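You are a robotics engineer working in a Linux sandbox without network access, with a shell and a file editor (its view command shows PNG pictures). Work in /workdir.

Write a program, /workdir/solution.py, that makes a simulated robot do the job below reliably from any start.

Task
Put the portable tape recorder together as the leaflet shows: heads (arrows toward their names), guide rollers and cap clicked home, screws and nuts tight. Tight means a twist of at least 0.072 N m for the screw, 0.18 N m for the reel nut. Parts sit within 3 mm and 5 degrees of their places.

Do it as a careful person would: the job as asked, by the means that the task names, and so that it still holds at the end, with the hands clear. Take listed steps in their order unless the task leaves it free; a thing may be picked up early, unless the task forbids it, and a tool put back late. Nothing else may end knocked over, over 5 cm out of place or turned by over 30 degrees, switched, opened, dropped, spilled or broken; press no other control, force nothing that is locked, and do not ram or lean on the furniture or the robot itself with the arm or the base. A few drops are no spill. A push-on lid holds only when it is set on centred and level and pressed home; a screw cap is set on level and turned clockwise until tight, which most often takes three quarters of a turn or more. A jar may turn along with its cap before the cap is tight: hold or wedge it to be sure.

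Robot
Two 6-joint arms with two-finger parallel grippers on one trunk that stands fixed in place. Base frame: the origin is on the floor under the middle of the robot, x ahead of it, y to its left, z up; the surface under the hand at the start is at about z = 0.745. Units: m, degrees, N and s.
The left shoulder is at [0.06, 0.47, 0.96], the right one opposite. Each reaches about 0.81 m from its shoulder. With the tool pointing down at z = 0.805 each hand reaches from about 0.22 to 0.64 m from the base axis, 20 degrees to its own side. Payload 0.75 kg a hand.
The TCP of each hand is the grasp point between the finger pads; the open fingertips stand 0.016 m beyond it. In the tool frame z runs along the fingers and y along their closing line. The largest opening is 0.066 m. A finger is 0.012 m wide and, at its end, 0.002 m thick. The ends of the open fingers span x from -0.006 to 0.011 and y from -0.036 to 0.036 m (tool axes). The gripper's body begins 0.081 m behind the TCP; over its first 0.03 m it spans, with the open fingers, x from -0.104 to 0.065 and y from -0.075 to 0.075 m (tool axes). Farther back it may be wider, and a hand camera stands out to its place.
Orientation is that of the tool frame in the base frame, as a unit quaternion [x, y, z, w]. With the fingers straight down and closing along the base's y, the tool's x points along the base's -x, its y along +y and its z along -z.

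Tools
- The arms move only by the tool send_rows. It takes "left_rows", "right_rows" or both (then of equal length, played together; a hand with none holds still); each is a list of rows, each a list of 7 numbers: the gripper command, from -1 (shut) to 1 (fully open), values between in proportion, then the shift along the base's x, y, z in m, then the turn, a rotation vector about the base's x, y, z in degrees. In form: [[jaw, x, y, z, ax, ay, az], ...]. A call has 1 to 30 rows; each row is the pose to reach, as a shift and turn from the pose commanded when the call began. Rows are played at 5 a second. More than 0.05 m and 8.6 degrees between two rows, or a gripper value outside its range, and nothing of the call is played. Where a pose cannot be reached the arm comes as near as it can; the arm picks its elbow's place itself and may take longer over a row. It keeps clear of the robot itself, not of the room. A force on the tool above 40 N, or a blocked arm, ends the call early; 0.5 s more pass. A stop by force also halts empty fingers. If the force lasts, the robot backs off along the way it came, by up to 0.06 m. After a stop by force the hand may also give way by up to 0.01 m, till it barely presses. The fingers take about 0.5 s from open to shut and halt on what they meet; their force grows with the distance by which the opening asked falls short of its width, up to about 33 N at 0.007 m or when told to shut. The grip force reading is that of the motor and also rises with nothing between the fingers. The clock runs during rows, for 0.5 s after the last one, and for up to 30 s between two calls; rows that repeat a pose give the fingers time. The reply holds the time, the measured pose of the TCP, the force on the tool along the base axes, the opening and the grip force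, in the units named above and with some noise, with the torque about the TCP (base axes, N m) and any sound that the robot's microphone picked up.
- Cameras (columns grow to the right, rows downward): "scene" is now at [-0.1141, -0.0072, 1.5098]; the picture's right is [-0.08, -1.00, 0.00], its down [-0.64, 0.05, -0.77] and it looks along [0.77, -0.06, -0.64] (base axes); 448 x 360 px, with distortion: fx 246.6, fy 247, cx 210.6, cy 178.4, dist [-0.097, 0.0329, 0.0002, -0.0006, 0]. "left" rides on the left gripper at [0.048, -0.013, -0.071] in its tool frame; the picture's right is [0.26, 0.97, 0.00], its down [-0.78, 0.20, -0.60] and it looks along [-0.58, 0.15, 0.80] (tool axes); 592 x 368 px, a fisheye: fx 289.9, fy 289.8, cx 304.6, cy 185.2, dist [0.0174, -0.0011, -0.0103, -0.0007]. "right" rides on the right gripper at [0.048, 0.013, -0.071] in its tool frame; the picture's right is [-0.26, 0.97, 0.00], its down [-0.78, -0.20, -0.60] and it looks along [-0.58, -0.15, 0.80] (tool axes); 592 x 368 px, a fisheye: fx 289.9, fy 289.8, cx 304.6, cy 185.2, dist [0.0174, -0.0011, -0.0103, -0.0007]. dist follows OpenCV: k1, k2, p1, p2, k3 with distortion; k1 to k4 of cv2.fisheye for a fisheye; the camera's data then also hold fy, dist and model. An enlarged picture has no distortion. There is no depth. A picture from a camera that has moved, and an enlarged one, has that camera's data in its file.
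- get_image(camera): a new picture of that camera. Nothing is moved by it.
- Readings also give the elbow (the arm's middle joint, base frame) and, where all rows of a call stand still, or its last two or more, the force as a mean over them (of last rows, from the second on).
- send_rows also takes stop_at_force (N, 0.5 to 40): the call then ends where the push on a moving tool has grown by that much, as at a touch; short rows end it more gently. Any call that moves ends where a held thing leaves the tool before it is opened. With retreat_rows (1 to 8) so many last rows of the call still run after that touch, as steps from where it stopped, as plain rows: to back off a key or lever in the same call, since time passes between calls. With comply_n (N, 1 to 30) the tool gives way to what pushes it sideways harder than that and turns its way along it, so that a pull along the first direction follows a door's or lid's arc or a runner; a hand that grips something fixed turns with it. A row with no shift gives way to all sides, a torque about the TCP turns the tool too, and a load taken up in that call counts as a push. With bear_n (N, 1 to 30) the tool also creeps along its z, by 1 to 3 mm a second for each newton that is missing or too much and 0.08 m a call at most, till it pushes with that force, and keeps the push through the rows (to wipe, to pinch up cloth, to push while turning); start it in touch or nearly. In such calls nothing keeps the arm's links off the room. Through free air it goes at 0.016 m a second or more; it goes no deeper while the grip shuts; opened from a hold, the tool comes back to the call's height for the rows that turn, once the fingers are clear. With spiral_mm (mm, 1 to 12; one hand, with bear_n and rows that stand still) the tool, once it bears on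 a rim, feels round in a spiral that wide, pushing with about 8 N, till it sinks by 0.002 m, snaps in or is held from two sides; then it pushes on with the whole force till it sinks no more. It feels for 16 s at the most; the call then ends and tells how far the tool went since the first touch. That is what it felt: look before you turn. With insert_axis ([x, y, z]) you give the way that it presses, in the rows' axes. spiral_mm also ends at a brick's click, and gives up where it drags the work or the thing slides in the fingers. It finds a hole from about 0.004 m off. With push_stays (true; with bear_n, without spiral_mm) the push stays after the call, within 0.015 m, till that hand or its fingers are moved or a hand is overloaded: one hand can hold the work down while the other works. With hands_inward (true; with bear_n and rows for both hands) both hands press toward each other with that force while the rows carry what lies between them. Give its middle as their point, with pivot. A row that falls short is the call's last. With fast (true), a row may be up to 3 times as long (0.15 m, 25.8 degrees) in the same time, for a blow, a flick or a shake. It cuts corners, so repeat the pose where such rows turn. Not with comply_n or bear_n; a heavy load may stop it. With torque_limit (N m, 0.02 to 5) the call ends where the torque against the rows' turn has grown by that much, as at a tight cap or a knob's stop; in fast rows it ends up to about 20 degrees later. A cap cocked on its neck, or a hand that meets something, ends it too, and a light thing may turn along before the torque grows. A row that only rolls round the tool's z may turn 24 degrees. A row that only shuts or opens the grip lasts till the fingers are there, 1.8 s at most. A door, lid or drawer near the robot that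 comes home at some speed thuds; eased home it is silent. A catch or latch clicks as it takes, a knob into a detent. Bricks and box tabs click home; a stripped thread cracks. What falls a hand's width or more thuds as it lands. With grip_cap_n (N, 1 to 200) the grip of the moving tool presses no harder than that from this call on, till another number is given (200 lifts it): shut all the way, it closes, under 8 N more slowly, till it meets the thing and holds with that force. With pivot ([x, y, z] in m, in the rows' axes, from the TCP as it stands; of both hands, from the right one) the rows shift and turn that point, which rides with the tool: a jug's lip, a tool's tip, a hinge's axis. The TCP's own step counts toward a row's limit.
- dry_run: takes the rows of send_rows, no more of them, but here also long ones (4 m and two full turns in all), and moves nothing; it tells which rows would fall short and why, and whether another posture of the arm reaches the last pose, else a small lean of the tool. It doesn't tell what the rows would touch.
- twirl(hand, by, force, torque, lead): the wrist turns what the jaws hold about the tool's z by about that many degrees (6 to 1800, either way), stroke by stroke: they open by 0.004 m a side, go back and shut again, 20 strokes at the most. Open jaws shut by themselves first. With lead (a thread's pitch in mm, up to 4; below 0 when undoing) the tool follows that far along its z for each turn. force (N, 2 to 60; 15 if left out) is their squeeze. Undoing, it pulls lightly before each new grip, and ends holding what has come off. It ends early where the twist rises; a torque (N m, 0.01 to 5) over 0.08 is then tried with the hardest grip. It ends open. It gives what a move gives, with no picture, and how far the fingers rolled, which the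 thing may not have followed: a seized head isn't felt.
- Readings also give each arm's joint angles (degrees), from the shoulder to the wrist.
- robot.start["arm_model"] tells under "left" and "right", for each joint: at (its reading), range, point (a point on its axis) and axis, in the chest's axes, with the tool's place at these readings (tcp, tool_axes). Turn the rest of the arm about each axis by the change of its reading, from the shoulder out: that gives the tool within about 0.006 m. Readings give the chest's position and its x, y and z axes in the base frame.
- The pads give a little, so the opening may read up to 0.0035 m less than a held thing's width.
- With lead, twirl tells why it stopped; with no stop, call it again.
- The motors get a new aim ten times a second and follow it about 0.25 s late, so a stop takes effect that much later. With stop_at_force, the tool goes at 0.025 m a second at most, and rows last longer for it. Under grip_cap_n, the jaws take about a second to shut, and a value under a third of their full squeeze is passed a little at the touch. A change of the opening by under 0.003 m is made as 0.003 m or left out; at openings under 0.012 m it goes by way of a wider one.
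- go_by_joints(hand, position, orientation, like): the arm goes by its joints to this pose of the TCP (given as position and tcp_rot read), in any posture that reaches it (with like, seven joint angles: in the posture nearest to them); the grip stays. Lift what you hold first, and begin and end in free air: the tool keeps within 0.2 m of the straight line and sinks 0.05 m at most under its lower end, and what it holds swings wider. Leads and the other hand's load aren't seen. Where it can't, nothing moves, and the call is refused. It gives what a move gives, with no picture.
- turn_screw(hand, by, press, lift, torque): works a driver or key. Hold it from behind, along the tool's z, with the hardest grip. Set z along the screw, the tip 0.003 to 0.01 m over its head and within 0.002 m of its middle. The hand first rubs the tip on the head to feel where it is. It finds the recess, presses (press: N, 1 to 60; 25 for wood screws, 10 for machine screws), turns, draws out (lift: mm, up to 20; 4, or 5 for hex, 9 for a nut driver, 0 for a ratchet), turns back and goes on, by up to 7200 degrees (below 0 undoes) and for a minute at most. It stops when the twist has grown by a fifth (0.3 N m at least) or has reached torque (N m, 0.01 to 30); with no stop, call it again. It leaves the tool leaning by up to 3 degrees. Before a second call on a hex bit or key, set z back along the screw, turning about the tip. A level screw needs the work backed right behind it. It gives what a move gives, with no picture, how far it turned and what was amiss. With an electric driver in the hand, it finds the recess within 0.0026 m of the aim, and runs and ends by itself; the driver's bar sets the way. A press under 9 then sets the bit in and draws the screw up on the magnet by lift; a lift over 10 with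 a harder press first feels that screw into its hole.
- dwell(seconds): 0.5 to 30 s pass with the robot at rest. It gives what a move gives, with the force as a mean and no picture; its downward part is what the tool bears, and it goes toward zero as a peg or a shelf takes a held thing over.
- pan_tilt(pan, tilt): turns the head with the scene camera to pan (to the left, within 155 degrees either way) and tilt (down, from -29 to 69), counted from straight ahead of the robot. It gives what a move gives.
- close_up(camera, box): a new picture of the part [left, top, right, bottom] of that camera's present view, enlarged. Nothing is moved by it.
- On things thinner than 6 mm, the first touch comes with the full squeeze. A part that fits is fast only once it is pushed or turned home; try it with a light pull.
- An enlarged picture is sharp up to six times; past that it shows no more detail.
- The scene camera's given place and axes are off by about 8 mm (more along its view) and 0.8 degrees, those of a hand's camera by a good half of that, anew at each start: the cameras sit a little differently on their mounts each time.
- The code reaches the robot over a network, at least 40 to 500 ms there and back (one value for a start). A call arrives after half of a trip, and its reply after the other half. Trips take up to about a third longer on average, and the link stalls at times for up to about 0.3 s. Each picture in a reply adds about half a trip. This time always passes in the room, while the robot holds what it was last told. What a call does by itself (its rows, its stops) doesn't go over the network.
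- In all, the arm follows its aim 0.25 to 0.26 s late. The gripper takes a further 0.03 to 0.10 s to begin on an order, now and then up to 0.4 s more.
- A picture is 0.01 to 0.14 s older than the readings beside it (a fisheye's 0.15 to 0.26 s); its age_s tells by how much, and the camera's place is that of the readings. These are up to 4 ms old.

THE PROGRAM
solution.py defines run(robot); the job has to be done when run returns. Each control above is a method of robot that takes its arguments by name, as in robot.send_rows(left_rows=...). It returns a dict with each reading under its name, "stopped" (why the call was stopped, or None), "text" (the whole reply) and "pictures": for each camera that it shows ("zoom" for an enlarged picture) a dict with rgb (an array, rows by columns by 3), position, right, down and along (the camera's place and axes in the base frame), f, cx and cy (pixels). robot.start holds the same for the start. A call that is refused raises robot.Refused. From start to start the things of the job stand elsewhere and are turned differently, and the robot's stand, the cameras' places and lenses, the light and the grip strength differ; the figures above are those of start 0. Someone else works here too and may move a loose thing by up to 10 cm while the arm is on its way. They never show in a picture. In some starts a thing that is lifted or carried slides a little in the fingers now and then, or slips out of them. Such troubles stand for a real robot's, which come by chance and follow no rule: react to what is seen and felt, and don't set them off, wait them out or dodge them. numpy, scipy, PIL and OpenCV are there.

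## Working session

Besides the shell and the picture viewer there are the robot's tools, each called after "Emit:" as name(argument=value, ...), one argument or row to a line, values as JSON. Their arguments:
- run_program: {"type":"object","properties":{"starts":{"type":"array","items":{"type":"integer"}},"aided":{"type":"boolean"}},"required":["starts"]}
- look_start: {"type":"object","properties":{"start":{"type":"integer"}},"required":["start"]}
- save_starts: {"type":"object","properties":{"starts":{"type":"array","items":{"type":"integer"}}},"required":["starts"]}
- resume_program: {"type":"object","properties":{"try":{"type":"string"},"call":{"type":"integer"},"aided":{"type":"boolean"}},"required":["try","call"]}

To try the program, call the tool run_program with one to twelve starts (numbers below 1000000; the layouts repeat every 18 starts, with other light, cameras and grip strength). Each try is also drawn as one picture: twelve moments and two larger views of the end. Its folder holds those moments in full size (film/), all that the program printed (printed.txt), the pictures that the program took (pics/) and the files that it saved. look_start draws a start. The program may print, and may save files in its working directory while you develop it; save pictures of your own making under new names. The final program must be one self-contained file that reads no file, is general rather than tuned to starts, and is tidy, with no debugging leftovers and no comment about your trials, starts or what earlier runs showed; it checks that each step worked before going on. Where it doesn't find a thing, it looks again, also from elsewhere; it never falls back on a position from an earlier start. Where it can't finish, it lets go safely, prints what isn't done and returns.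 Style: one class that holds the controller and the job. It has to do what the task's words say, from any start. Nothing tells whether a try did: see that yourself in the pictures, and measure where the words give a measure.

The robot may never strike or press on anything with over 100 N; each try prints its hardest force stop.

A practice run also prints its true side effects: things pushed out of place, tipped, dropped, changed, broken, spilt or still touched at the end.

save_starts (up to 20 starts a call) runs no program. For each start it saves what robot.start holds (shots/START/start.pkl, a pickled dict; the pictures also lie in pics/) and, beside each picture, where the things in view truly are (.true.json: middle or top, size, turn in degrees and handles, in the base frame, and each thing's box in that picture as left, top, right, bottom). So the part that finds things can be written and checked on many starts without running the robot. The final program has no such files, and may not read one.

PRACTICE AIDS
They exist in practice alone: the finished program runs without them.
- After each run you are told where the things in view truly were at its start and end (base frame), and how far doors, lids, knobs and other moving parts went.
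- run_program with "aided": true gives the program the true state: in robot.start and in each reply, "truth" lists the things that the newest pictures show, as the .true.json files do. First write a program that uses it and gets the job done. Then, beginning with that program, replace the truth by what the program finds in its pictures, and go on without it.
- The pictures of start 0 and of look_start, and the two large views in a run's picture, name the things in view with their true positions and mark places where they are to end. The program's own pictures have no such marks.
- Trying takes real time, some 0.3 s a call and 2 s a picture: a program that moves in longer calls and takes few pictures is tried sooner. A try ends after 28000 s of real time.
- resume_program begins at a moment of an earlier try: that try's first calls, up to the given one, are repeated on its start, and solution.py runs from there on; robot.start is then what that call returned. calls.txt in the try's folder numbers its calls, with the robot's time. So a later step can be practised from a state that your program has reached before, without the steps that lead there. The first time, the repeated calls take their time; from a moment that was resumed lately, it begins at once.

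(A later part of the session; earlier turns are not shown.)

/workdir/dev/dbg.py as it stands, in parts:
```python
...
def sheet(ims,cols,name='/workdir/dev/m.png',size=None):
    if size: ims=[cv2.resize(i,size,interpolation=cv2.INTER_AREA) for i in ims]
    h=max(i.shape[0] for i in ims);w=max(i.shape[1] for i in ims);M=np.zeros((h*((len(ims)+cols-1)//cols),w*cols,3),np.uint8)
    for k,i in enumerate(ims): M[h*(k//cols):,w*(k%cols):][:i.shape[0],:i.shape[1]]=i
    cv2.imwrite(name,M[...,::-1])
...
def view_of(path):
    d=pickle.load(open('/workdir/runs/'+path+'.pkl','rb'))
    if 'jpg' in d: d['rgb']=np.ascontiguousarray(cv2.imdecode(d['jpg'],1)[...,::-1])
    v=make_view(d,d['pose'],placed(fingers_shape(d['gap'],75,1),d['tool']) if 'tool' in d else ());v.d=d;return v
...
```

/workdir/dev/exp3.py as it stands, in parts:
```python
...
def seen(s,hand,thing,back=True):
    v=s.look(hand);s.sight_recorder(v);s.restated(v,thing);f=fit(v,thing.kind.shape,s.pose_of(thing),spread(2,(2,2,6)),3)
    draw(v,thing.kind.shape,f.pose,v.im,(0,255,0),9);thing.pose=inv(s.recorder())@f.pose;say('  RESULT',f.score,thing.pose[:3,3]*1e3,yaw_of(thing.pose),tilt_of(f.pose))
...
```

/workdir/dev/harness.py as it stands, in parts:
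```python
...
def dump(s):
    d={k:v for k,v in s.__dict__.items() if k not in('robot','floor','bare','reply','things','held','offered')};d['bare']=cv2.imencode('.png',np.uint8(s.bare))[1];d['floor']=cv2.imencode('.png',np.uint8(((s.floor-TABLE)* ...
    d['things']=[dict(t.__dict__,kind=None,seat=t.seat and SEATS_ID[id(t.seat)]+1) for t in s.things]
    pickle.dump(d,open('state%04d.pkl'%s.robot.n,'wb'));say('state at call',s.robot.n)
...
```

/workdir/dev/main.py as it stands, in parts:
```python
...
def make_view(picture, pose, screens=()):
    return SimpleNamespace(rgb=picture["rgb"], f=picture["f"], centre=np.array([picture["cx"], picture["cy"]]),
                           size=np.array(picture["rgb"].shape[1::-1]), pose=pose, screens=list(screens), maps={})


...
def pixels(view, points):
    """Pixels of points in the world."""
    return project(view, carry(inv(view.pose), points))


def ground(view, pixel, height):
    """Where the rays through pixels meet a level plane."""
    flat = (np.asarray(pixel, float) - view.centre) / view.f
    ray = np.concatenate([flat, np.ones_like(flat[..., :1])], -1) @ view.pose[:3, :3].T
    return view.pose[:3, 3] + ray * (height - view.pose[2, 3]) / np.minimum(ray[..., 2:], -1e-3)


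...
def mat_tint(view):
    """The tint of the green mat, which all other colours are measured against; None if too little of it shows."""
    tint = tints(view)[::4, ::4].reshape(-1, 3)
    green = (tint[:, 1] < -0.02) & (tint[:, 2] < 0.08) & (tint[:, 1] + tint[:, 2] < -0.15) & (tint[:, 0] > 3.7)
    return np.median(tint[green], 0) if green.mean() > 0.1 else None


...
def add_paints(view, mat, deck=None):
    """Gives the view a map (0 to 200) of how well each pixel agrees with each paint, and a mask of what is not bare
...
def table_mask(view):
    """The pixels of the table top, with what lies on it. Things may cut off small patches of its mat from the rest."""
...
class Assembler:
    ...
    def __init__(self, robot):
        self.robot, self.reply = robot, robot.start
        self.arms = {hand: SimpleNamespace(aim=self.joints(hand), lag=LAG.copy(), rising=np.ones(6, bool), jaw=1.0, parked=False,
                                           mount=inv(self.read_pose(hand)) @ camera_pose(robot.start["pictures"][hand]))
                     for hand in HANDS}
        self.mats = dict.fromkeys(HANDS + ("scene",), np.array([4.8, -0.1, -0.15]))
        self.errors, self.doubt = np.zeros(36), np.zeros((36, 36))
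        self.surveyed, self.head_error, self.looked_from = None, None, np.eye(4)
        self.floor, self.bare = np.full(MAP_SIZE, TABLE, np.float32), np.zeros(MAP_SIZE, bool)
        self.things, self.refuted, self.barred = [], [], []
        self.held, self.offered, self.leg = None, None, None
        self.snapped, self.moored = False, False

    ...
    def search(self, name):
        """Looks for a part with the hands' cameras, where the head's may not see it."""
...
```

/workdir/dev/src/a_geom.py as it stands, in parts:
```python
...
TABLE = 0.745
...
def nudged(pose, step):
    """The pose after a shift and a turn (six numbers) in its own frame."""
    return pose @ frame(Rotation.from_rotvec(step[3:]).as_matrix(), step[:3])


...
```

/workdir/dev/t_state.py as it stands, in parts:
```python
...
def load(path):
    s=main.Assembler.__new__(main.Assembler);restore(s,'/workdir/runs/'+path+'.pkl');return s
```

```bash
cd /workdir/dev; python3 - <<'E'
from dbg import *
R='/workdir/runs/029_start148/'
r=lambda n:cv2.imread(glob.glob(R+'v%03d_*.jpg'%n)[0])[...,::-1]
v=view_of('029_start148/v088');x,y=np.int32(pixels(v,np.array([.54,-.02,.815])))
h=cv2.imread(R+'v088_head.jpg')[...,::-1];raw=(np.sqrt(v.rgb/255)*255).astype(np.uint8)
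c=lambda h:cv2.resize(cv2.getRectSubPix(h,(300,300),(float(x),float(y))),(592,592),interpolation=cv2.INTER_CUBIC)
sheet([c(h),c(raw),r(86),r(87),r(89),r(93)],3,size=(592,592))
E
grep -E 'things 0.81' ../runs/029_start*/log.txt | cut -c1-100
```

```text
../runs/029_start148/log.txt:   427   things 0.81 
../runs/029_start148/log.txt:  1298   things 0.81 screw:1.24
../runs/029_start148/log.txt:  1357   things 0.81 screw:1.17
../runs/029_start148/log.txt:  1421   things 0.81 screw:1.21
../runs/029_start148/log.txt:  1467   things 0.81 screw:1.23
../runs/029_start154/log.txt:   335   things 0.81 screw:1.10
../runs/029_start154/log.txt:   335   things 0.81 screw:1.10
../runs/029_start154/log.txt:   335   things 0.81 screw:1.07
../runs/029_start154/log.txt:   335   things 0.81 screw:1.10
../runs/029_start154/log.txt:   335   things 0.81 screw:1.08
../runs/029_start156/log.txt:   944   things 0.81 
../runs/029_start158/log.txt:   126   things 0.81 screw:1.09
../runs/029_start158/log.txt:   173   things 0.81 screw:1.03
../runs/029_start158/log.txt:   258   things 0.81 screw:1.08
../runs/029_start158/log.txt:   345   things 0.81 screw:1.09
```

View /workdir/dev/m.png

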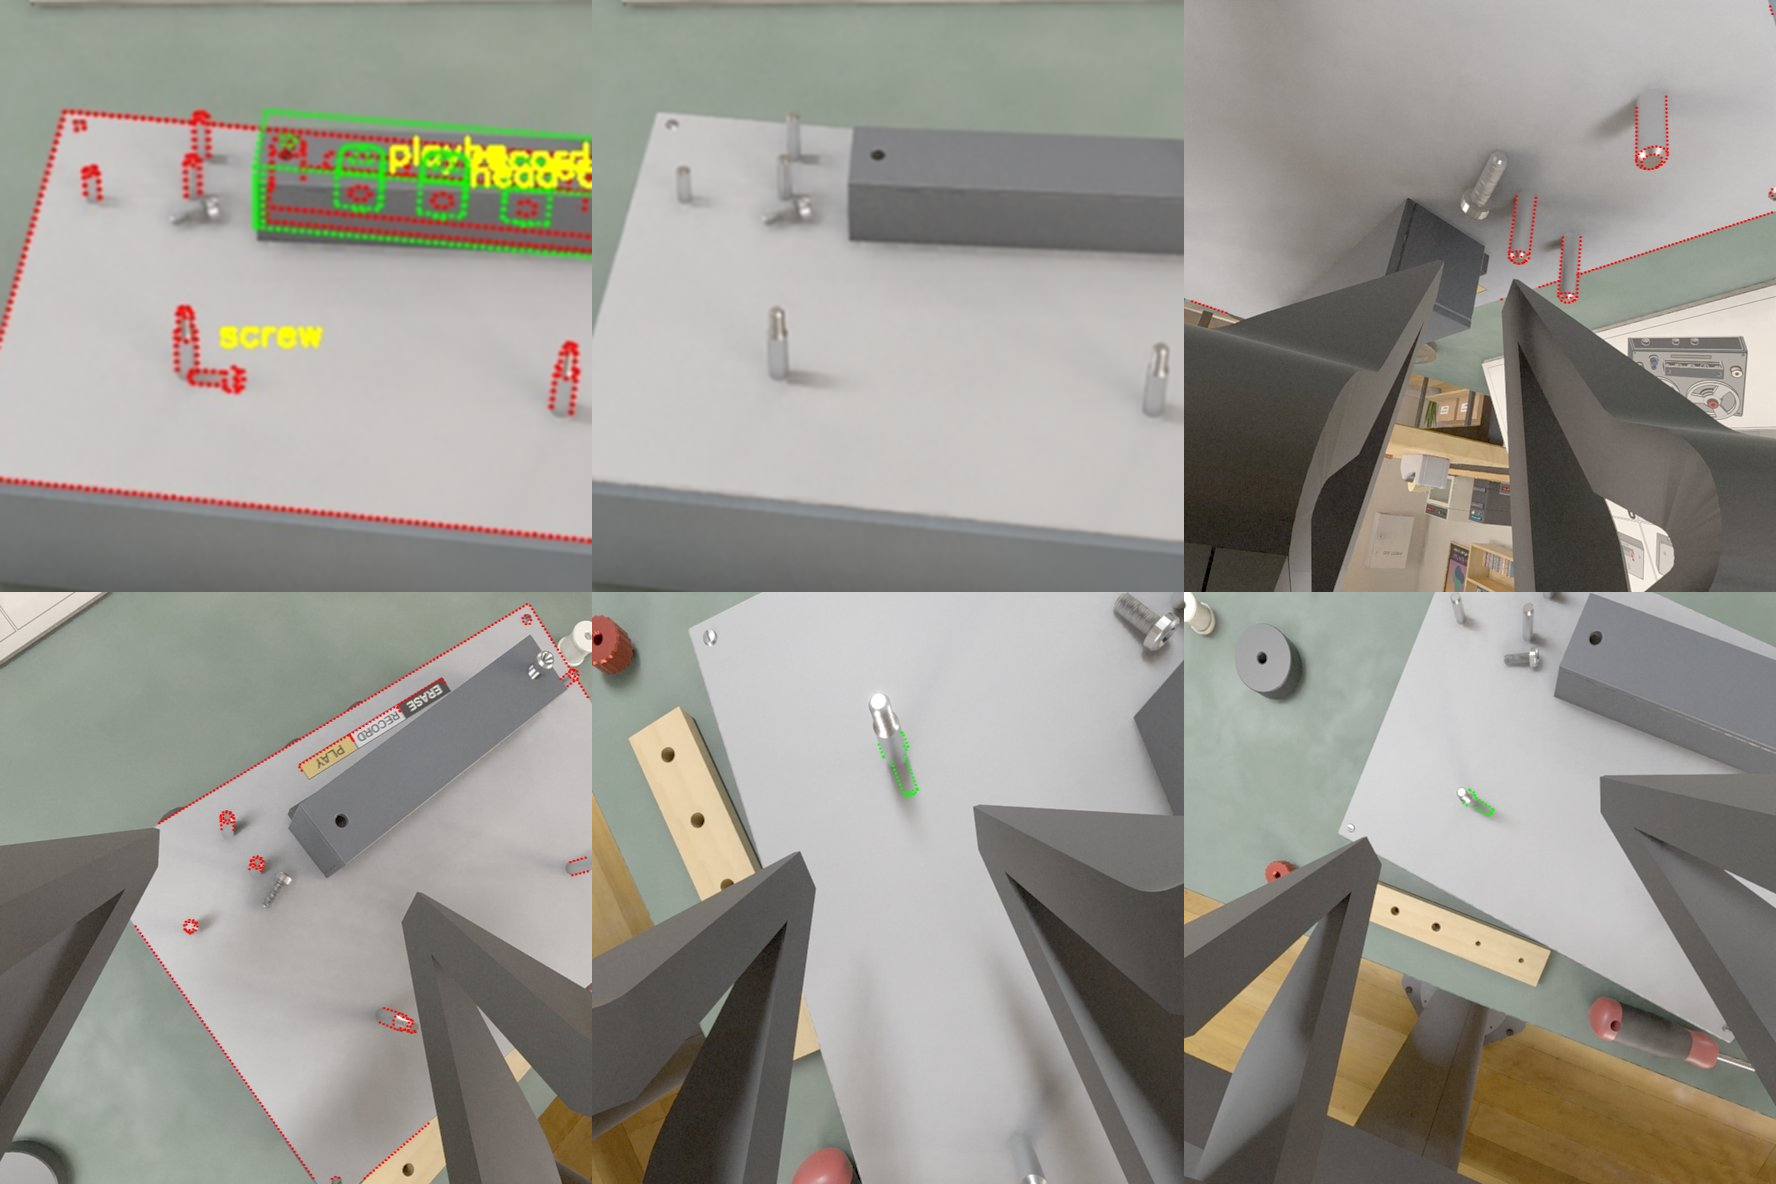

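```bash
cd /workdir/dev; cat > t_screws.py <<'E'
import glob,re,sys
for f in sorted(glob.glob('/workdir/runs/0[2-9]*/log.txt')):
    L=[l.rstrip() for l in open(f) if '##' not in l];on=False
    for l in L:
        if '=====' in l:
            if on and out: print(f.split('/')[-2][1:],tag,lean,'cov',cov,*out)
            on=bool(re.search(r'screw \d insert',l));out=[];tag=l.split()[3];cov='';lean=''
        elif on:
            if 'TAKE' in l: lean=l.split()[3][0]+l.split()[5]
            if 'MEASURE head cover' in l: cov=re.sub(r'\s+',' ',re.search(r'\[(.*?)\]',l)[1].strip()).rsplit(' ',1)[0]+' y'+l.split('yaw')[1].split()[0][:4]
            m=re.search(r'(creep|slide \d+|swing).*?\[([^\]]*)\] [\d.]+ F \[(.*)\]',l)
            if m: out.append({'c':'c','s':'O' if '17' in m[1] else 'w' if 'sw' in m[1] else 's'}[m[1][0]]+'('+','.join('%.1f'%float(x) for x in m[2].split())+'|%d)'%float(m[3].split()[2]))
            m=re.search(r'MEASURE screw (\w+) ([\d.]+)',l)
            if m: out.append(m[1][0]+m[2])
E
python3 t_screws.py | cut -c1-260
```

```text
Traceback (most recent call last):
  File "/workdir/dev/t_screws.py", line 7, in <module>
    on=bool(re.search(r'screw \d insert',l));out=[];tag=l.split()[3];cov='';lean=''
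                                                        ~~~~~~~~~^^^
IndexError: list index out of range
```

```bash
cd /workdir/dev; sed -i 's/tag=l.split()\[3\]/tag=l.split()[-2]/' t_screws.py; python3 t_screws.py | cut -c1-250
```

```text
26_start19 4 l40 cov 0.5 2.9 y-0.3 c(-1.3,1.4,12.7|1) c(0.3,2.1,12.8|2) s(1.0,3.7,12.4|7) O(-1.1,-1.2,4.9|4) w(-1.8,-0.6,4.0|7) T0.52
26_start19 5 l40 cov 0.4 1.2 y-0.1 c(2.3,0.3,17.6|2) c(1.7,0.6,15.7|8) s(1.4,1.7,15.5|3) O(-2.0,-2.5,7.5|0) s(0.6,0.0,4.5|2) w(0.9,-0.7,4.3|4) T0.47
26_start24 4 r50 cov 0.7 -0.9 y-0.2 c(1.1,0.2,14.2|0) c(0.2,-0.7,12.2|1) s(-0.2,-0.0,8.7|2) s(-0.8,0.6,6.1|4) s(-0.9,0.9,6.0|6) s(-1.0,0.9,5.8|11) w(-0.7,2.1,6.5|6) T0.5
26_start24 5 r-60 cov -0.1 -1.7 y-0.6 c(-0.1,-1.9,14.6|1) c(0.2,-1.8,11.2|0) s(-0.1,-0.4,2.8|2) w(-0.3,0.3,3.2|-1) T0.72
26_start29 4 l45 cov -0.4 1.7 y-0.4 c(-0.1,1.9,15.0|1) c(0.1,2.0,12.0|2) s(0.1,2.9,11.7|8) O(-1.0,0.7,5.0|-1) w(-0.1,0.5,4.8|0) T0.55
26_start29 5 l45 cov 1.3 0.7 y1.3 c(-0.1,3.2,13.3|2) c(0.8,1.1,12.0|1) s(-0.0,0.5,8.8|2) s(0.2,0.7,7.0|1) s(1.3,-0.2,5.7|3) w(1.7,-0.4,5.6|6) T0.58
27_start91 5 l40 cov 0.6 -0.3 y0.16 c(0.3,-0.4,16.2|1) c(0.1,0.1,11.3|2) s(0.2,1.7,9.1|2) s(-0.2,1.5,7.3|2) s(-0.5,1.1,5.8|2) w(0.7,-0.7,4.2|5) T0.53
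27_start96 5 r-60 cov -1.2 3.2 y-0.1 c(-0.6,1.7,14.0|1) c(-0.8,2.5,12.1|2) s(-0.0,3.0,11.9|0) O(1.5,1.1,11.9|1) s(0.6,2.9,11.9|2) O(1.5,0.7,11.7|1) s(0.9,1.5,11.9|4) O(1.3,0.3,11.2|1) s(0.2,0.1,8.9|1) s(0.4,-0.1,5.9|2) w(-0.3,0.0,4.3|0) T0.82
27_start99 5 r-60 cov -0.1 -1.1 y-0.1 c(0.0,-0.9,14.8|2) c(-0.3,-1.0,12.7|1) s(-0.7,0.3,4.8|1) w(-0.6,0.2,2.9|0) T0.75
28_start109 5 l40 cov -0.4 1.8 y-0.4 c(-0.7,0.1,11.5|-1) c(0.1,1.3,12.6|-1) s(2.1,1.8,12.5|8) O(-0.9,-2.3,5.4|0) w(-1.1,-2.1,5.1|5) T0.56
28_start117 5 l55 cov -0.1 1.9 y-0.7 c(-0.3,1.1,16.5|1) c(0.1,1.8,15.6|7) s(0.4,2.2,15.5|4) O(0.1,-5.1,3.8|0) w(-4.4,-2.6,4.0|8) T0.35
29_start144 4 l40 cov -0. 1.1 y0.02 c(0.5,0.9,15.5|0) c(0.2,2.1,13.0|2) s(-1.5,2.6,12.6|4) O(-0.2,-1.8,4.3|-2) w(-1.0,-1.1,3.7|7) T0.6
29_start144 5 r40 cov -0.8 0.4 y-0.5 c(-0.9,-0.2,14.8|1) c(-1.1,-0.0,12.8|4) s(-1.2,2.3,12.9|7) O(0.4,-2.6,5.5|3) w(-1.4,-1.0,5.9|7) T0.56
29_start145 4 l40 cov 0.3 0.6 y-0.4 c(0.1,1.0,15.4|3) c(-0.5,0.1,9.8|-1) s(1.2,0.2,8.0|3) s(1.7,0.4,6.6|4) s(0.5,-0.4,4.4|7) w(-0.5,-1.3,3.6|6) T0.63
29_start145 5 l40 cov -0.6 1. y-0.7 c(-0.2,-0.7,13.9|2) c(-0.9,-0.5,9.9|-1) s(-0.3,-0.1,4.9|6) w(-0.5,-0.6,4.8|5) T0.5
29_start147 4 l-40 cov -0.6 -0.8 y-0.0 c(-0.9,-0.5,12.7|-1) c(-0.9,-0.5,12.7|-1) s(-0.5,-0.3,5.1|4) w(0.6,0.7,5.2|8) T0.74
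29_start147 5 r-55 cov -0.6 0.1 y-0.5 c(-0.2,-1.1,14.7|2) c(0.2,1.2,11.1|2) s(0.5,1.5,6.8|2) s(0.3,0.5,4.3|1) w(0.3,-0.1,3.7|7) T0.81
29_start148 4 r50 cov -0.5 0.3 y-0.3 c(-0.6,0.9,15.0|-1) c(-0.8,0.3,11.4|-1) s(1.8,-1.7,12.9|1) O(-0.7,-0.0,11.4|-1) s(0.1,-1.6,11.6|3) O(-0.3,-0.5,9.3|-1) s(0.8,-0.6,7.5|1) s(0.6,-0.4,6.4|2) s(0.2,0.1,3.5|4) w(-0.0,-0.5,3.9|-2) T0.7
29_start148 5 l50 cov 0.4 -1.8 y0.3 c(0.8,-1.2,15.3|0) c(-0.5,-0.8,14.3|1) s(8.7,11.1,18.6|5) O(13.3,16.6,4.6|-1) w(31.1,13.1,-6.8|1) F0.0 F0.0
29_start149 4 l-60 cov 0.2 -1.5 y0.4 c(-0.0,-1.4,15.3|2) c(0.1,-1.2,13.1|1) s(0.2,0.4,10.8|1) s(-0.1,0.3,8.9|1) s(0.5,0.3,7.2|3) s(0.1,0.1,5.1|1) w(-0.0,0.1,4.1|0) T0.81
29_start149 5 r40 cov -1.2 -0.8 y0.07 c(0.4,-2.7,13.8|-1) c(0.1,-0.0,11.2|-2) s(0.7,0.4,5.7|1) w(-0.0,-0.1,4.5|0) T0.73
29_start150 4 r50 cov -0.4 -0.2 y-0.1 c(-0.5,-0.4,14.8|3) c(0.3,0.1,11.8|2) s(-1.0,-0.9,7.1|1) s(-1.4,-0.6,5.1|4) w(-1.4,0.7,5.2|7) T0.49
29_start150 5 r-60 cov 0.1 -0.6 y0.09 c(0.1,-0.6,15.6|3) c(-0.6,1.1,15.6|3) s(-0.2,2.1,15.6|2) O(1.8,-0.1,13.3|-2) s(0.3,1.9,12.4|2) O(2.6,0.5,9.1|-3) s(1.3,1.5,8.6|2) s(2.9,3.7,7.9|0) T0.54
29_start153 4 l40 cov 0.7 0.6 y-0.0 c(0.6,0.1,15.5|2) c(1.9,1.0,15.6|5) s(1.8,1.0,15.6|6) O(0.1,-0.3,15.4|3) s(0.7,0.3,15.4|6) O(0.5,-0.7,15.2|6) s(0.9,-0.3,15.1|6) O(-1.7,-2.0,5.3|0) w(-9.3,4.2,1.9|1) T0.37
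29_start153 5 r-55 cov -0. -0.6 y0.32 c(0.1,-1.4,13.3|1) c(-0.3,0.0,11.8|0) s(0.2,0.7,7.4|1) s(-0.4,-0.2,3.8|4) w(-0.2,-0.6,3.6|3) T0.74
29_start156 4 r40 cov -0.6 1.7 y0.32 c(-1.7,1.1,17.5|2) c(-0.9,1.7,11.7|2) s(0.5,-0.3,4.9|2) w(-0.3,-0.7,3.8|8) T0.67
29_start156 5 r-40 cov -0.8 1. y0.81 c(-0.2,1.0,13.7|2) c(-0.1,1.2,11.7|2) s(-0.3,1.4,11.5|5) O(1.7,-2.9,5.3|2) w(-0.8,-2.6,4.1|6) F0.14 T0.26
29_start159 4 l-60 cov 0.7 -1.3 y-0.3 c(0.4,-1.0,14.5|1) c(0.4,-0.8,11.9|2) s(0.5,0.4,8.7|3) s(0.4,0.1,4.9|2) w(0.0,-0.3,3.9|-1) T0.78
29_start159 5 r40 cov -0.7 1.1 y0.51 c(0.1,1.6,14.1|1) c(-0.1,1.8,11.7|0) s(0.1,0.7,7.0|1) s(-1.0,0.6,4.2|2) w(-0.1,1.6,4.6|8) T0.59
29_start160 4 r-60 cov 0.1 -1.1 y-0.0 c(1.1,-0.3,15.2|2) c(0.1,-1.1,12.7|2) s(-0.3,0.3,8.6|3) s(-0.0,0.8,5.0|2) w(0.7,0.7,4.4|7) T0.58
29_start160 5 r-50 cov -0.2 0. y-0.0 c(-0.1,0.1,14.4|2) c(-0.1,-0.8,12.1|4) s(-0.2,0.1,7.9|2) s(0.1,0.2,5.0|4) w(-0.3,0.2,4.8|3) T0.78
```

```bash
cd /workdir; for s in 144 145 147 149 150 153 159; do echo "== $s"; grep -E 'MISHAP|!!|END' runs/029_start$s/log.txt | cut -c1-220; done; for s in 147 153; do echo "== $s"; grep -v '##' runs/029_start$s/log.txt | grep -B7 -A3 '!!' | cut -c1-170; done
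```

```text
== 144
   904   !! stopped in row 13 (right hand): the held thing left the tool; the commanded pose is now the measured one ['follow', 'g', 'tighten', 'advance', 'g']
   931   !! stopped in row 13 (right hand): the held thing left the tool; the commanded pose is now the measured one ['follow', 'g', 'tighten', 'advance', 'g']
   943   !! stopped in row 13 (right hand): the held thing left the tool; the commanded pose is now the measured one ['follow', 'g', 'tighten', 'advance', 'g']
   954   !! stopped in row 13 (right hand): the held thing left the tool; the commanded pose is now the measured one ['follow', 'g', 'tighten', 'advance', 'g']
   964   !! stopped in row 13 (right hand): the held thing left the tool; the commanded pose is now the measured one ['follow', 'g', 'tighten', 'advance', 'g']
  2404 MISHAP reel nut: the reel nut is not tight yet
  2568 MISHAP reel nut: the reel nut is not tight yet
  2723 MISHAP reel nut: the reel nut is not tight yet
  2885 MISHAP reel nut: the reel nut is not tight yet
  3048 MISHAP reel nut: the reel nut is not tight yet
  3048 END 15 done; mishaps 5 cpu 229.63 MB 310
== 145
  2345 END 17 done; mishaps 0 cpu 172.03 MB 313
== 147
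   684   !! stopped in row 3 (right hand): the force on the tool passed its limit at 40 N (the readings are from after the stop); the commande ['follow', 'g', 'slide', 'insert', 'advance']
  1463 MISHAP guide roller: the guide roller is not where it was
  2367 MISHAP reel nut: the reel nut is not tight yet
  2525 MISHAP reel nut: the reel nut is not tight yet
  2925 END 17 done; mishaps 3 cpu 197.82 MB 311
== 149
  2072 MISHAP reel nut: the reel nut is not tight yet
  2162 MISHAP reel nut: the reel nut is not tight yet
  2553 END 17 done; mishaps 2 cpu 186.86 MB 312
== 150
   617   !! stopped in row 3 (right hand): the held thing left the tool; the commanded pose is now the measured one ['follow', 'g', 'slide', 'insert', 'advance']
   617 MISHAP screw: the screw is not between the fingers
  1165   !! stopped in row 14 (right hand): the held thing left the tool; the commanded pose is now the measured one ['follow', 'g', 'tighten', 'advance', 'g']
  1176   !! stopped in row 14 (right hand): the held thing left the tool; the commanded pose is now the measured one ['follow', 'g', 'tighten', 'advance', 'g']
  1187   !! stopped in row 14 (right hand): the held thing left the tool; the commanded pose is now the measured one ['follow', 'g', 'tighten', 'advance', 'g']
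  1208   !! stopped in row 15 (right hand): the held thing left the tool; the commanded pose is now the measured one ['follow', 'g', 'tighten', 'advance', 'g']
  1227   !! stopped in row 15 (right hand): the held thing left the tool; the commanded pose is now the measured one ['follow', 'g', 'tighten', 'advance', 'g']
  2742 END 17 done; mishaps 1 cpu 190.26 MB 311
== 153
   546   !! stopped in row 6 (left hand): the force on the tool passed its limit at 40 N (the readings are from after the stop); the commanded ['follow', 'g', 'swing', 'insert', 'advance']
  2365 END 17 done; mishaps 0 cpu 168.13 MB 291
== 159
  1099   !! stopped in row 9 (left hand): the held thing left the tool; the commanded pose is now the measured one ['follow', 'g', 'tighten', 'advance', 'g']
  2248 END 17 done; mishaps 0 cpu 159.75 MB 310
== 147
   671   held 0.72 grip at [ 3.5  0.1 15.7] slid [-0.03 -0.01  0.07] [-0.  -0.2  0. ] gap 8.0
   671   rec True 0.81 90 [-0.2  0.2 -0.1  0.   0.  -0. ]
   671   MEASURE head cover True 0.83 [-0.6  0.1 -0.8] yaw -0.53 tilt 0.5 truth []
   675   settle 3 calls, miss [-0.3 -0.4 -0.9] of 0.5 Fz 2.3
   676     creep True 1 -0.3 -0.4 2.6 | [-0.2 -1.1 14.7] 0.9 F [-8. -3.  2.]
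   680     creep False 4 -0.4 -0.2 2.4 | [ 0.2  1.2 11.1] 0.3 F [-1. -0.  2.]
   682     slide 3 push 0 [0.5 1.5 6.8] 0.1 F [1. 0. 2.]
   684   !! stopped in row 3 (right hand): the force on the tool passed its limit at 40 N (the readings are from after the stop); the commande ['follow', 'g', 'slide', 'i
   684     slide 3 push 0 [0.3 0.5 4.3] 0.1 F [-2.  0.  1.]
   686     swing 8 push 4 [ 0.3 -0.1  3.7] 0.4 F [-0. -2.  7.]
   689   grip 18 -> 17.9 0.1
== 153
   528     creep False 4 0.1 -0.2 3.3 | [ 1.9  1.  15.6] 0.5 F [ 4. -2.  5.]
   530     slide 3 push 0 [ 1.8  1.  15.6] 0.7 F [ 1. -0.  6.]
   534     slide 17 push 3 [ 0.1 -0.3 15.4] 0.1 F [ 1. -1.  3.]
   535     slide 3 push 0 [ 0.7  0.3 15.4] 0.5 F [-3.  2.  6.]
   539     slide 17 push 3 [ 0.5 -0.7 15.2] 0.3 F [ 0. -2.  6.]
   540     slide 3 push 0 [ 0.9 -0.3 15.1] 0.2 F [-3.  2.  6.]
   544     slide 17 push 3 [-1.7 -2.   5.3] 1.2 F [ 4. -4. -0.]
   546   !! stopped in row 6 (left hand): the force on the tool passed its limit at 40 N (the readings are from after the stop); the commanded ['follow', 'g', 'swing', 'i
   546     swing 8 push 4 [-9.3  4.2  1.9] 2.9 F [-1.  1.  1.]
   548   grip 18 -> 18.0 0.0
   550 look left -> v048
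```

```bash
cd /workdir; ls runs/029_start147 | grep -v -E '^(v[0-9]|state)'; cat runs/029_start147/printed.txt | head; grep -A2 '!!' runs/029_start147/log.txt | cut -c1-400; grep -h '##' runs/029_start*/log.txt | sed -e 's/^ *[0-9]* *## [0-9]* //' -e 's/[0-9.-]\+/N/g' | cut -c1-150 | sort | uniq -c | sort -rn | head -20; grep -v '##' runs/029_start144/log.txt | awk '/===== reel nut 15 finish/{f=1} f' | grep -E 'wind|MEASURE|STROKE|MISHAP' | sed -e 's/lag \[[^]]*\]//' -e 's/truth.*//' -e 's/yaw.*//' | awk '/wind/{printf "%s(%s) ", $3,$8; next} {print}' | head -60
```

```text
calls.pkl
calls.txt
film
film.png
log.txt
pics
printed.txt
solution.py
guide roller: the guide roller is not where it was
reel nut: the reel nut is not tight yet
reel nut: the reel nut is not tight yet
   684   !! stopped in row 3 (right hand): the force on the tool passed its limit at 40 N (the readings are from after the stop); the commande ['follow', 'g', 'slide', 'insert', 'advance']
   684     slide 3 push 0 [0.3 0.5 4.3] 0.1 F [-2.  0.  1.]
   686     swing 8 push 4 [ 0.3 -0.1  3.7] 0.4 F [-0. -2.  7.]
     51 ['heard: snap']
      4 ['left hand out of reach, approached as far as the arm can: row N (row N: joint N at its end (N is at the shoulder); short by N m and N degrees)']
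      1 ['heard: thud']
      1 ["left hand out of reach, approached as far as the arm can: row N (row N: the arm would meet the robot's body; short by N m and N degrees)"]
  2044 STROKE right -60 cost 5.74 tilt 49.93
  2051   MEASURE reel nut True 0.77 [ 0.6 -0.1  5.9] 
0.100(5.77) 0.057(5.61) 0.097(5.44) 0.104(5.27)   2084   MEASURE reel nut True 0.79 [ 0.8 -0.2  5.2] 
0.070(5.02) 0.074(4.86) 0.063(4.69) 0.087(4.52)   2116   MEASURE reel nut True 0.83 [ 0.8 -0.2  4.6] 
0.062(4.41) 0.088(4.24) 0.103(4.08) 0.088(3.91)   2145   MEASURE reel nut True 0.76 [ 0.8 -0.2  3.8] 
0.114(3.65) 0.098(3.49) 0.127(3.32) 0.111(3.15)   2180   MEASURE reel nut True 0.84 [ 0.8 -0.2  3.2] 
0.096(3.06) 0.080(2.9) 0.073(2.73) 0.095(2.56)   2210   MEASURE reel nut True 0.82 [ 0.8 -0.2  2.5] 
0.131(2.35) 0.099(2.18) 0.105(2.02) 0.084(1.85)   2238   MEASURE reel nut True 0.81 [ 0.8 -0.2  1.8] 
0.103(1.63) 0.102(1.46) 0.106(1.29) 0.097(1.13)   2271   MEASURE reel nut True 0.82 [ 0.8 -0.2  1.1] 
0.135(0.97) 0.134(0.8) 0.099(0.64) 0.079(0.47)   2302   MEASURE reel nut True 0.78 [ 0.8 -0.2  0.6] 
0.119(0.42) 0.083(0.25) 0.127(0.09) 0.080(0.0)   2336   MEASURE reel nut True 0.85 [ 0.7 -0.1  0.3] 
0.383(0.11) 0.188(0.0) 0.199(0.0) 0.215(0.0)   2365   MEASURE reel nut True 0.82 [ 0.7 -0.2  0.1] 
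0.211(0.0) 0.230(0.0) 0.247(0.0) 0.209(0.0)   2396   MEASURE reel nut True 0.81 [0.7 0.  0.1] 
0.255(0.0)   2404   MEASURE reel nut True 0.72 [-0.1 -0.1 -0.2] 
  2404 MISHAP reel nut: the reel nut is not tight yet
  2412 STROKE right -60 cost 5.71 tilt 49.93
  2427   MEASURE reel nut True 0.77 [ 0.6 -0.1  0.3] 
0.240(0.09) 0.231(0.0) 0.307(0.0) 0.135(0.0)   2467   MEASURE reel nut True 0.83 [ 0.7 -0.1  0.2] 
0.201(0.01) 0.187(0.0) 0.102(0.0) 0.165(0.0)   2499   MEASURE reel nut True 0.82 [ 0.6 -0.1 -0. ] 
0.122(-0.03) 0.168(-0.03) 0.183(-0.03) 0.122(-0.03)   2528   MEASURE reel nut True 0.82 [ 0.7 -0.1  0.1] 
0.123(0.0) 0.116(0.0) 0.199(0.0) 0.113(0.0)   2560   MEASURE reel nut True 0.82 [ 0.7 -0.1  0.1] 
0.181(0.0)   2568   MEASURE reel nut True 0.77 [ 0.  -0.6  0.1] 
  2568 MISHAP reel nut: the reel nut is not tight yet
  2577 STROKE right -60 cost 5.7 tilt 49.93
  2592   MEASURE reel nut True 0.81 [0.6 0.  0.1] 
0.152(0.0) 0.178(0.0) 0.177(0.0) 0.154(0.0)   2628   MEASURE reel nut True 0.83 [ 0.7 -0.   0.1] 
0.169(0.0) 0.163(0.0) 0.173(0.0) 0.199(0.0)   2659   MEASURE reel nut True 0.83 [ 0.7 -0.   0.1] 
0.154(0.0) 0.164(0.0) 0.187(0.0) 0.120(0.0)   2690   MEASURE reel nut True 0.84 [ 0.7 -0.1  0. ] 
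0.168(0.0) 0.142(0.0) 0.151(0.0) 0.228(0.0)   2723   MEASURE reel nut True 0.71 [-0.1 -0.6  0.1] 
  2723 MISHAP reel nut: the reel nut is not tight yet
  2733 STROKE right -60 cost 5.69 tilt 49.93
  2749   MEASURE reel nut True 0.83 [0.7 0.1 0.1] 
0.189(0.0) 0.151(0.0) 0.200(0.0) 0.169(0.0)   2789   MEASURE reel nut True 0.79 [ 0.7 -0.1  0.1] 
0.121(0.0) 0.093(0.0) 0.160(0.0) 0.187(0.0)   2820   MEASURE reel nut True 0.81 [ 0.6 -0.1  0.1] 
0.128(0.0) 0.175(0.0) 0.159(0.0) 0.148(0.0)   2853   MEASURE reel nut True 0.84 [0.7 0.  0.1] 
0.139(0.0) 0.229(0.0) 0.173(0.0) 0.122(0.0)   2885   MEASURE reel nut True 0.58 [-0.  -0.  -0.3] 
  2885 MISHAP reel nut: the reel nut is not tight yet
  2894 STROKE right -60 cost 5.69 tilt 49.93
  2909   MEASURE reel nut True 0.81 [0.7 0.  0.1] 
0.147(0.0) 0.153(0.0) 0.170(0.0) 0.107(0.0)   2954   MEASURE reel nut True 0.85 [ 0.7 -0.   0.1] 
0.181(0.0) 0.149(0.0) 0.141(0.0) 0.154(0.0)   2985   MEASURE reel nut True 0.84 [ 0.7 -0.1  0. ] 
0.132(0.0) 0.175(0.0) 0.162(0.0) 0.185(0.0)   3016   MEASURE reel nut True 0.81 [ 0.6 -0.1  0.1] 
0.186(0.0) 0.174(0.0) 0.183(0.0) 0.110(0.0)   3048   MEASURE reel nut True 0.7 [-0.1 -0.7  0.1] 
  3048 MISHAP reel nut: the reel nut is not tight yet
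```

```bash
cd /workdir/dev; cat > t_wind.py <<'E'
import glob,re,sys,numpy as np
for f in sorted(glob.glob('/workdir/runs/%s*/log.txt'%sys.argv[1])):
    L=[l.rstrip() for l in open(f) if '##' not in l]+['0 ===== x 0 end'];W=[];seen=set()
    for l in L:
        if '=====' in l:
            if W and tag not in seen and sys.argv[2] in tag:
                w=np.array(W);print(f.split('/')[-2][9:],tag[-2:],st,'n%d %ds free %.2f..%.2f m%.2f |'%(len(W),float(l.split()[0])-t0,w[:6,0].min(),w[:max(len(w)-10,4),0].max(),np.median(w[:max(len(w)-10,4),0])),*['%d%s/%.1f'%(a*100,'L' if g<5 else '',h) for a,g,h in W[-11:]]);seen.add(tag)
            W=[];tag=' '.join(l.split()[2:-1]);t0=float(l.split()[0])
        if 'STROKE' in l: p=l.split();st=p[2][0]+p[3]+'t'+p[-1][:2]
        m=re.search(r'wind (\S+) .* gap (\S+) h (\S+)',l)
        if m: W.append([float(x) for x in m.groups()])
E
python3 t_wind.py 029 nut; python3 t_wind.py 029 screw
```

```text
144 15 r-60t49 n45 368s free 0.06..0.14 m0.10 | 12/0.1 8/0.0 38/0.1 18/0.0 19/0.0 21/0.0 21/0.0 23/0.0 24/0.0 20/0.0 25/0.0
145 15 l-80t40 n29 281s free 0.08..0.14 m0.11 | 7/1.7 12/1.5 12/1.3 11/1.1 9/0.8 14/0.6 8/0.5 9/0.3 61/0.1 54/0.0 52/0.0
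145 16 r-70t44 n33 -2072s free 0.08..0.14 m0.11 | 10/1.5 9/1.3 7/1.3 10/1.1 11/0.9 14/0.7 9/0.4 11/0.2 44/0.0 46/0.0 43/0.0
147 15 l-60t45 n45 409s free 0.04..0.17 m0.09 | 16/0.1 34/0.0 25/-0.1 23/-0.1 23/-0.1 16/-0.1 14/-0.2 17/-0.2 28/-0.2 25/-0.2 17/-0.2
147 16 r-90t40 n31 -2610s free 0.09..0.12 m0.10 | 10/0.6 12/0.3 6/0.1 50/0.0 26/0.0 23/0.0 29/0.0 29/0.0 24/0.0 29/0.0 29/0.0
149 15 l-110t29 n25 251s free 0.06..0.11 m0.08 | 8/1.1 8/0.8 10/0.7 9/0.3 9/0.0 32/0.0 19/-0.2 27/-0.2 29/-0.2 18/-0.2 20/-0.2
149 16 r-80t44 n29 -2251s free 0.10..0.17 m0.11 | 10/1.7 15/1.5 7/1.3 9/1.1 11/0.8 14/0.6 7/0.2 13/0.0 39/0.0 33/0.0 41/0.0
150 15 l-50t50 n54 438s free 0.05..0.14 m0.10 | 9/0.0 20/-0.0 42/-0.0 23/-0.0 26/-0.0 25/0.0 27/0.0 25/0.0 22/0.0 27/-0.1 30/-0.1
150 16 r-70t45 n35 -2423s free 0.09..0.15 m0.11 | 9/1.1 8/0.8 6/0.7 8/0.5 8/0.3 13/0.1 17/0.0 19/0.0 40/0.0 41/0.0 42/0.0
153 15 l-70t44 n34 296s free 0.09..0.14 m0.10 | 11/1.3 10/1.0 7/0.8 8/0.6 9/0.4 4/0.3 10/0.1 9/0.0 42/0.0 45/-0.2 46/-0.2
153 16 r-80t40 n29 -2080s free 0.08..0.13 m0.09 | 11/1.5 9/1.3 12/1.3 11/1.1 5/0.9 5/0.7 10/0.2 11/0.0 30/0.0 53/0.0 50/0.0
159 15 l-120t34 n20 207s free 0.10..0.14 m0.12 | 13/2.4 10/2.1 9/1.8 14/1.6 11/1.3 6/0.9 7/0.6 8/0.3 30/0.0 31/0.0 28/0.0
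159 16 r-70t49 n33 -1954s free 0.07..0.15 m0.11 | 10/1.4 9/1.2 8/1.0 9/0.8 6/0.7 11/0.5 8/0.3 11/0.1 40/0.0 38/0.0 40/-0.0
144  4 r-90t34 n32 305s free 0.05..0.12 m0.09 | 9/0.0 15/0.0 13/0.0 0L/-0.3 21/-0.3 9/-0.3 -5L/-0.3 0L/-0.2 -4L/-0.2 -4L/-0.2 20/-0.2
144  5 r-240t0. n11 183s free 0.06..0.13 m0.09 | 8/3.2 9/2.6 9/2.1 13/1.6 9/0.3 6/0.0 8/0.0 10/0.0 18/-0.5 14/-0.5 22/-0.5
145  4 l-130t25 n19 216s free 0.06..0.10 m0.08 | 9/0.9 8/0.6 8/0.3 12/0.0 9/-0.1 5/-0.1 13/-0.1 8/-0.1 16/-1.3 16/-1.3 17/-1.3
145  5 r-120t34 n23 230s free 0.05..0.14 m0.11 | 12/0.3 6/0.0 8/0.0 8/0.0 12/-0.6 18/-0.6 16/-0.6 6/-0.6 19/-1.1 18/-1.1 20/-1.1
147  4 l-110t35 n24 249s free 0.05..0.10 m0.09 | 8/0.1 9/0.0 10/0.0 7/-0.8 5/-0.8 8/-0.8 15L/-0.8 9/-1.6 13/-1.6 10/-1.6 11/-1.6
147  5 r-240t0. n10 181s free 0.06..0.12 m0.11 | 10/2.7 12/2.1 11/1.6 5/1.1 15/0.1 9/0.0 11/0.0 10/0.0 13/-0.6 15/-0.6
149  4 l-240t5. n12 185s free 0.08..0.13 m0.10 | 10/2.7 8/2.2 12/1.6 12/1.8 10/1.2 12/0.7 10/0.1 10/-0.6 17/-0.6 23/-0.6 18/-0.6
149  5 l-100t30 n27 252s free 0.05..0.10 m0.08 | 5/0.0 11/0.0 4/0.0 8/0.0 13/-0.8 14/-0.8 13/-0.8 10/-0.8 10/-1.0 17/-1.0 11/-1.0
150  4 l-100t39 n26 265s free 0.04..0.12 m0.09 | 4/0.0 10/-0.1 7/-0.1 12/-0.1 8/-0.1 11/-0.7 16/-0.7 11/-0.7 18/-0.7 16/-1.3 14/-1.3
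150  5 r-100t30 n32 328s free 0.06..0.15 m0.08 | 15/-0.2 14/-0.2 15/-0.2 12/-0.7 3L/-0.7 -7L/-0.7 0L/-0.7 12/-0.8 -2L/-0.8 18/-0.8 -5L/-0.8
153  4 l-100t34 n27 264s free 0.05..0.11 m0.08 | 10/0.0 7/0.0 4/0.0 5/0.0 12/-0.6 7/-0.6 12/-0.6 7/-0.6 14/-1.5 17/-1.5 17/-1.5
153  5 r-130t25 n22 237s free 0.04..0.11 m0.08 | 8/0.5 4/0.0 8/0.0 8/0.0 7/0.0 14/-0.5 11/-0.5 12/-0.5 7/-0.5 6/-0.7 9/-0.7
156  4 l-110t35 n22 214s free 0.07..0.13 m0.08 | 7/1.0 9/0.4 7/0.1 8/0.0 10/0.0 9/-0.4 6/-0.4 12/-0.4 19/-0.4 19/-1.1 19/-1.1
159  4 l-240t5. n11 167s free 0.05..0.09 m0.07 | 4/3.4 6/2.9 8/2.3 6/1.8 9/0.9 9/0.4 7/0.0 6/0.0 16/-0.5 17/-0.5 17/-0.5
159  5 l-110t30 n22 212s free 0.04..0.14 m0.06 | 6/0.3 9/0.3 7/0.0 9/0.0 6/0.0 6/-0.7 5/-0.7 3/-0.7 16/-0.7 17/-1.4 0L/-1.4
```

```bash
cd /workdir/dev; sed -n 1,32p src/a_geom.py; python3 - <<'E'
from dbg import *
import os
for s in (144,145,147,148,149,150,153,154,156,158,159,160):
    v=view_of(f'029_start{s}/v001');f=sorted(glob.glob(f'/workdir/runs/029_start{s}/state*.pkl'))[0];d=pickle.load(open(f,'rb'))
    R=nudged(d['surveyed'],d['errors'][30:]);pickle.dump(dict(rgb=v.rgb,f=v.f,cx=v.centre[0],cy=v.centre[1],pose=d['head_error']@v.pose,R=R,s=s),open(f'/tmp/hv/c{s}.pkl','wb'))
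ims=[]
for f in sorted(glob.glob('/tmp/hv/[abc]*.pkl')):
    d=pickle.load(open(f,'rb'));v=make_view(d,d['pose']);add_paints(v,mat_tint(v));T=table_mask(v)
    P=ground(v,cv2.findNonZero(np.uint8(T))[:,0],TABLE);y=P[(P[:,0]>.4)&(P[:,0]<.5),1].min();x=int(pixels(v,np.array([.45,y,TABLE]))[0])
    im=(np.sqrt(v.rgb/255)*255).astype(np.uint8);cv2.drawContours(im,cv2.findContours(np.uint8(T),0,1)[0],-1,(255,0,0),2)
    im=cv2.getRectSubPix(im,(400,600),(float(x),300.));cv2.putText(im,f'{f[8:-4]} L{d["s"]%18} {y:.2f}',(5,590),0,1.2,(255,255,0),3);ims.append(im)
sheet(ims,9,size=(213,320))
E
sed -i 's/\[ab\]/[abc]/' t_surv.py
```

```text
"""Assembles the portable tape recorder with two arms, guided by models fitted to the cameras' pictures.

Poses are 4 x 4 matrices in metres. Shapes are written in millimetres, angles in degrees; joint angles are radians.
"""
import itertools
from collections import Counter
from contextlib import suppress
from types import SimpleNamespace

import cv2
import numpy as np
from scipy import fft
from scipy.optimize import lsq_linear
from scipy.spatial import ConvexHull
from scipy.spatial.transform import Rotation

MM = 1e-3
TABLE = 0.745
DECK = 69.5 * MM
TRUNK_FRONT, TRUNK_TOP = 0.183, 0.865
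SIDE_TABLE = ((24, 0.865), (120, 0.95))  # millimetres past the table's right edge, and the height to keep above there
MAP_CORNER, MAP_SIZE = np.array([0.1, -0.75]), (850, 1500)
HANDS = ("left", "right")


# ---------------------------------------------------------------- poses

def frame(axes=np.eye(3), origin=(0, 0, 0)):
    pose = np.eye(4)
    pose[:3, :3], pose[:3, 3] = axes, origin
    return pose
```

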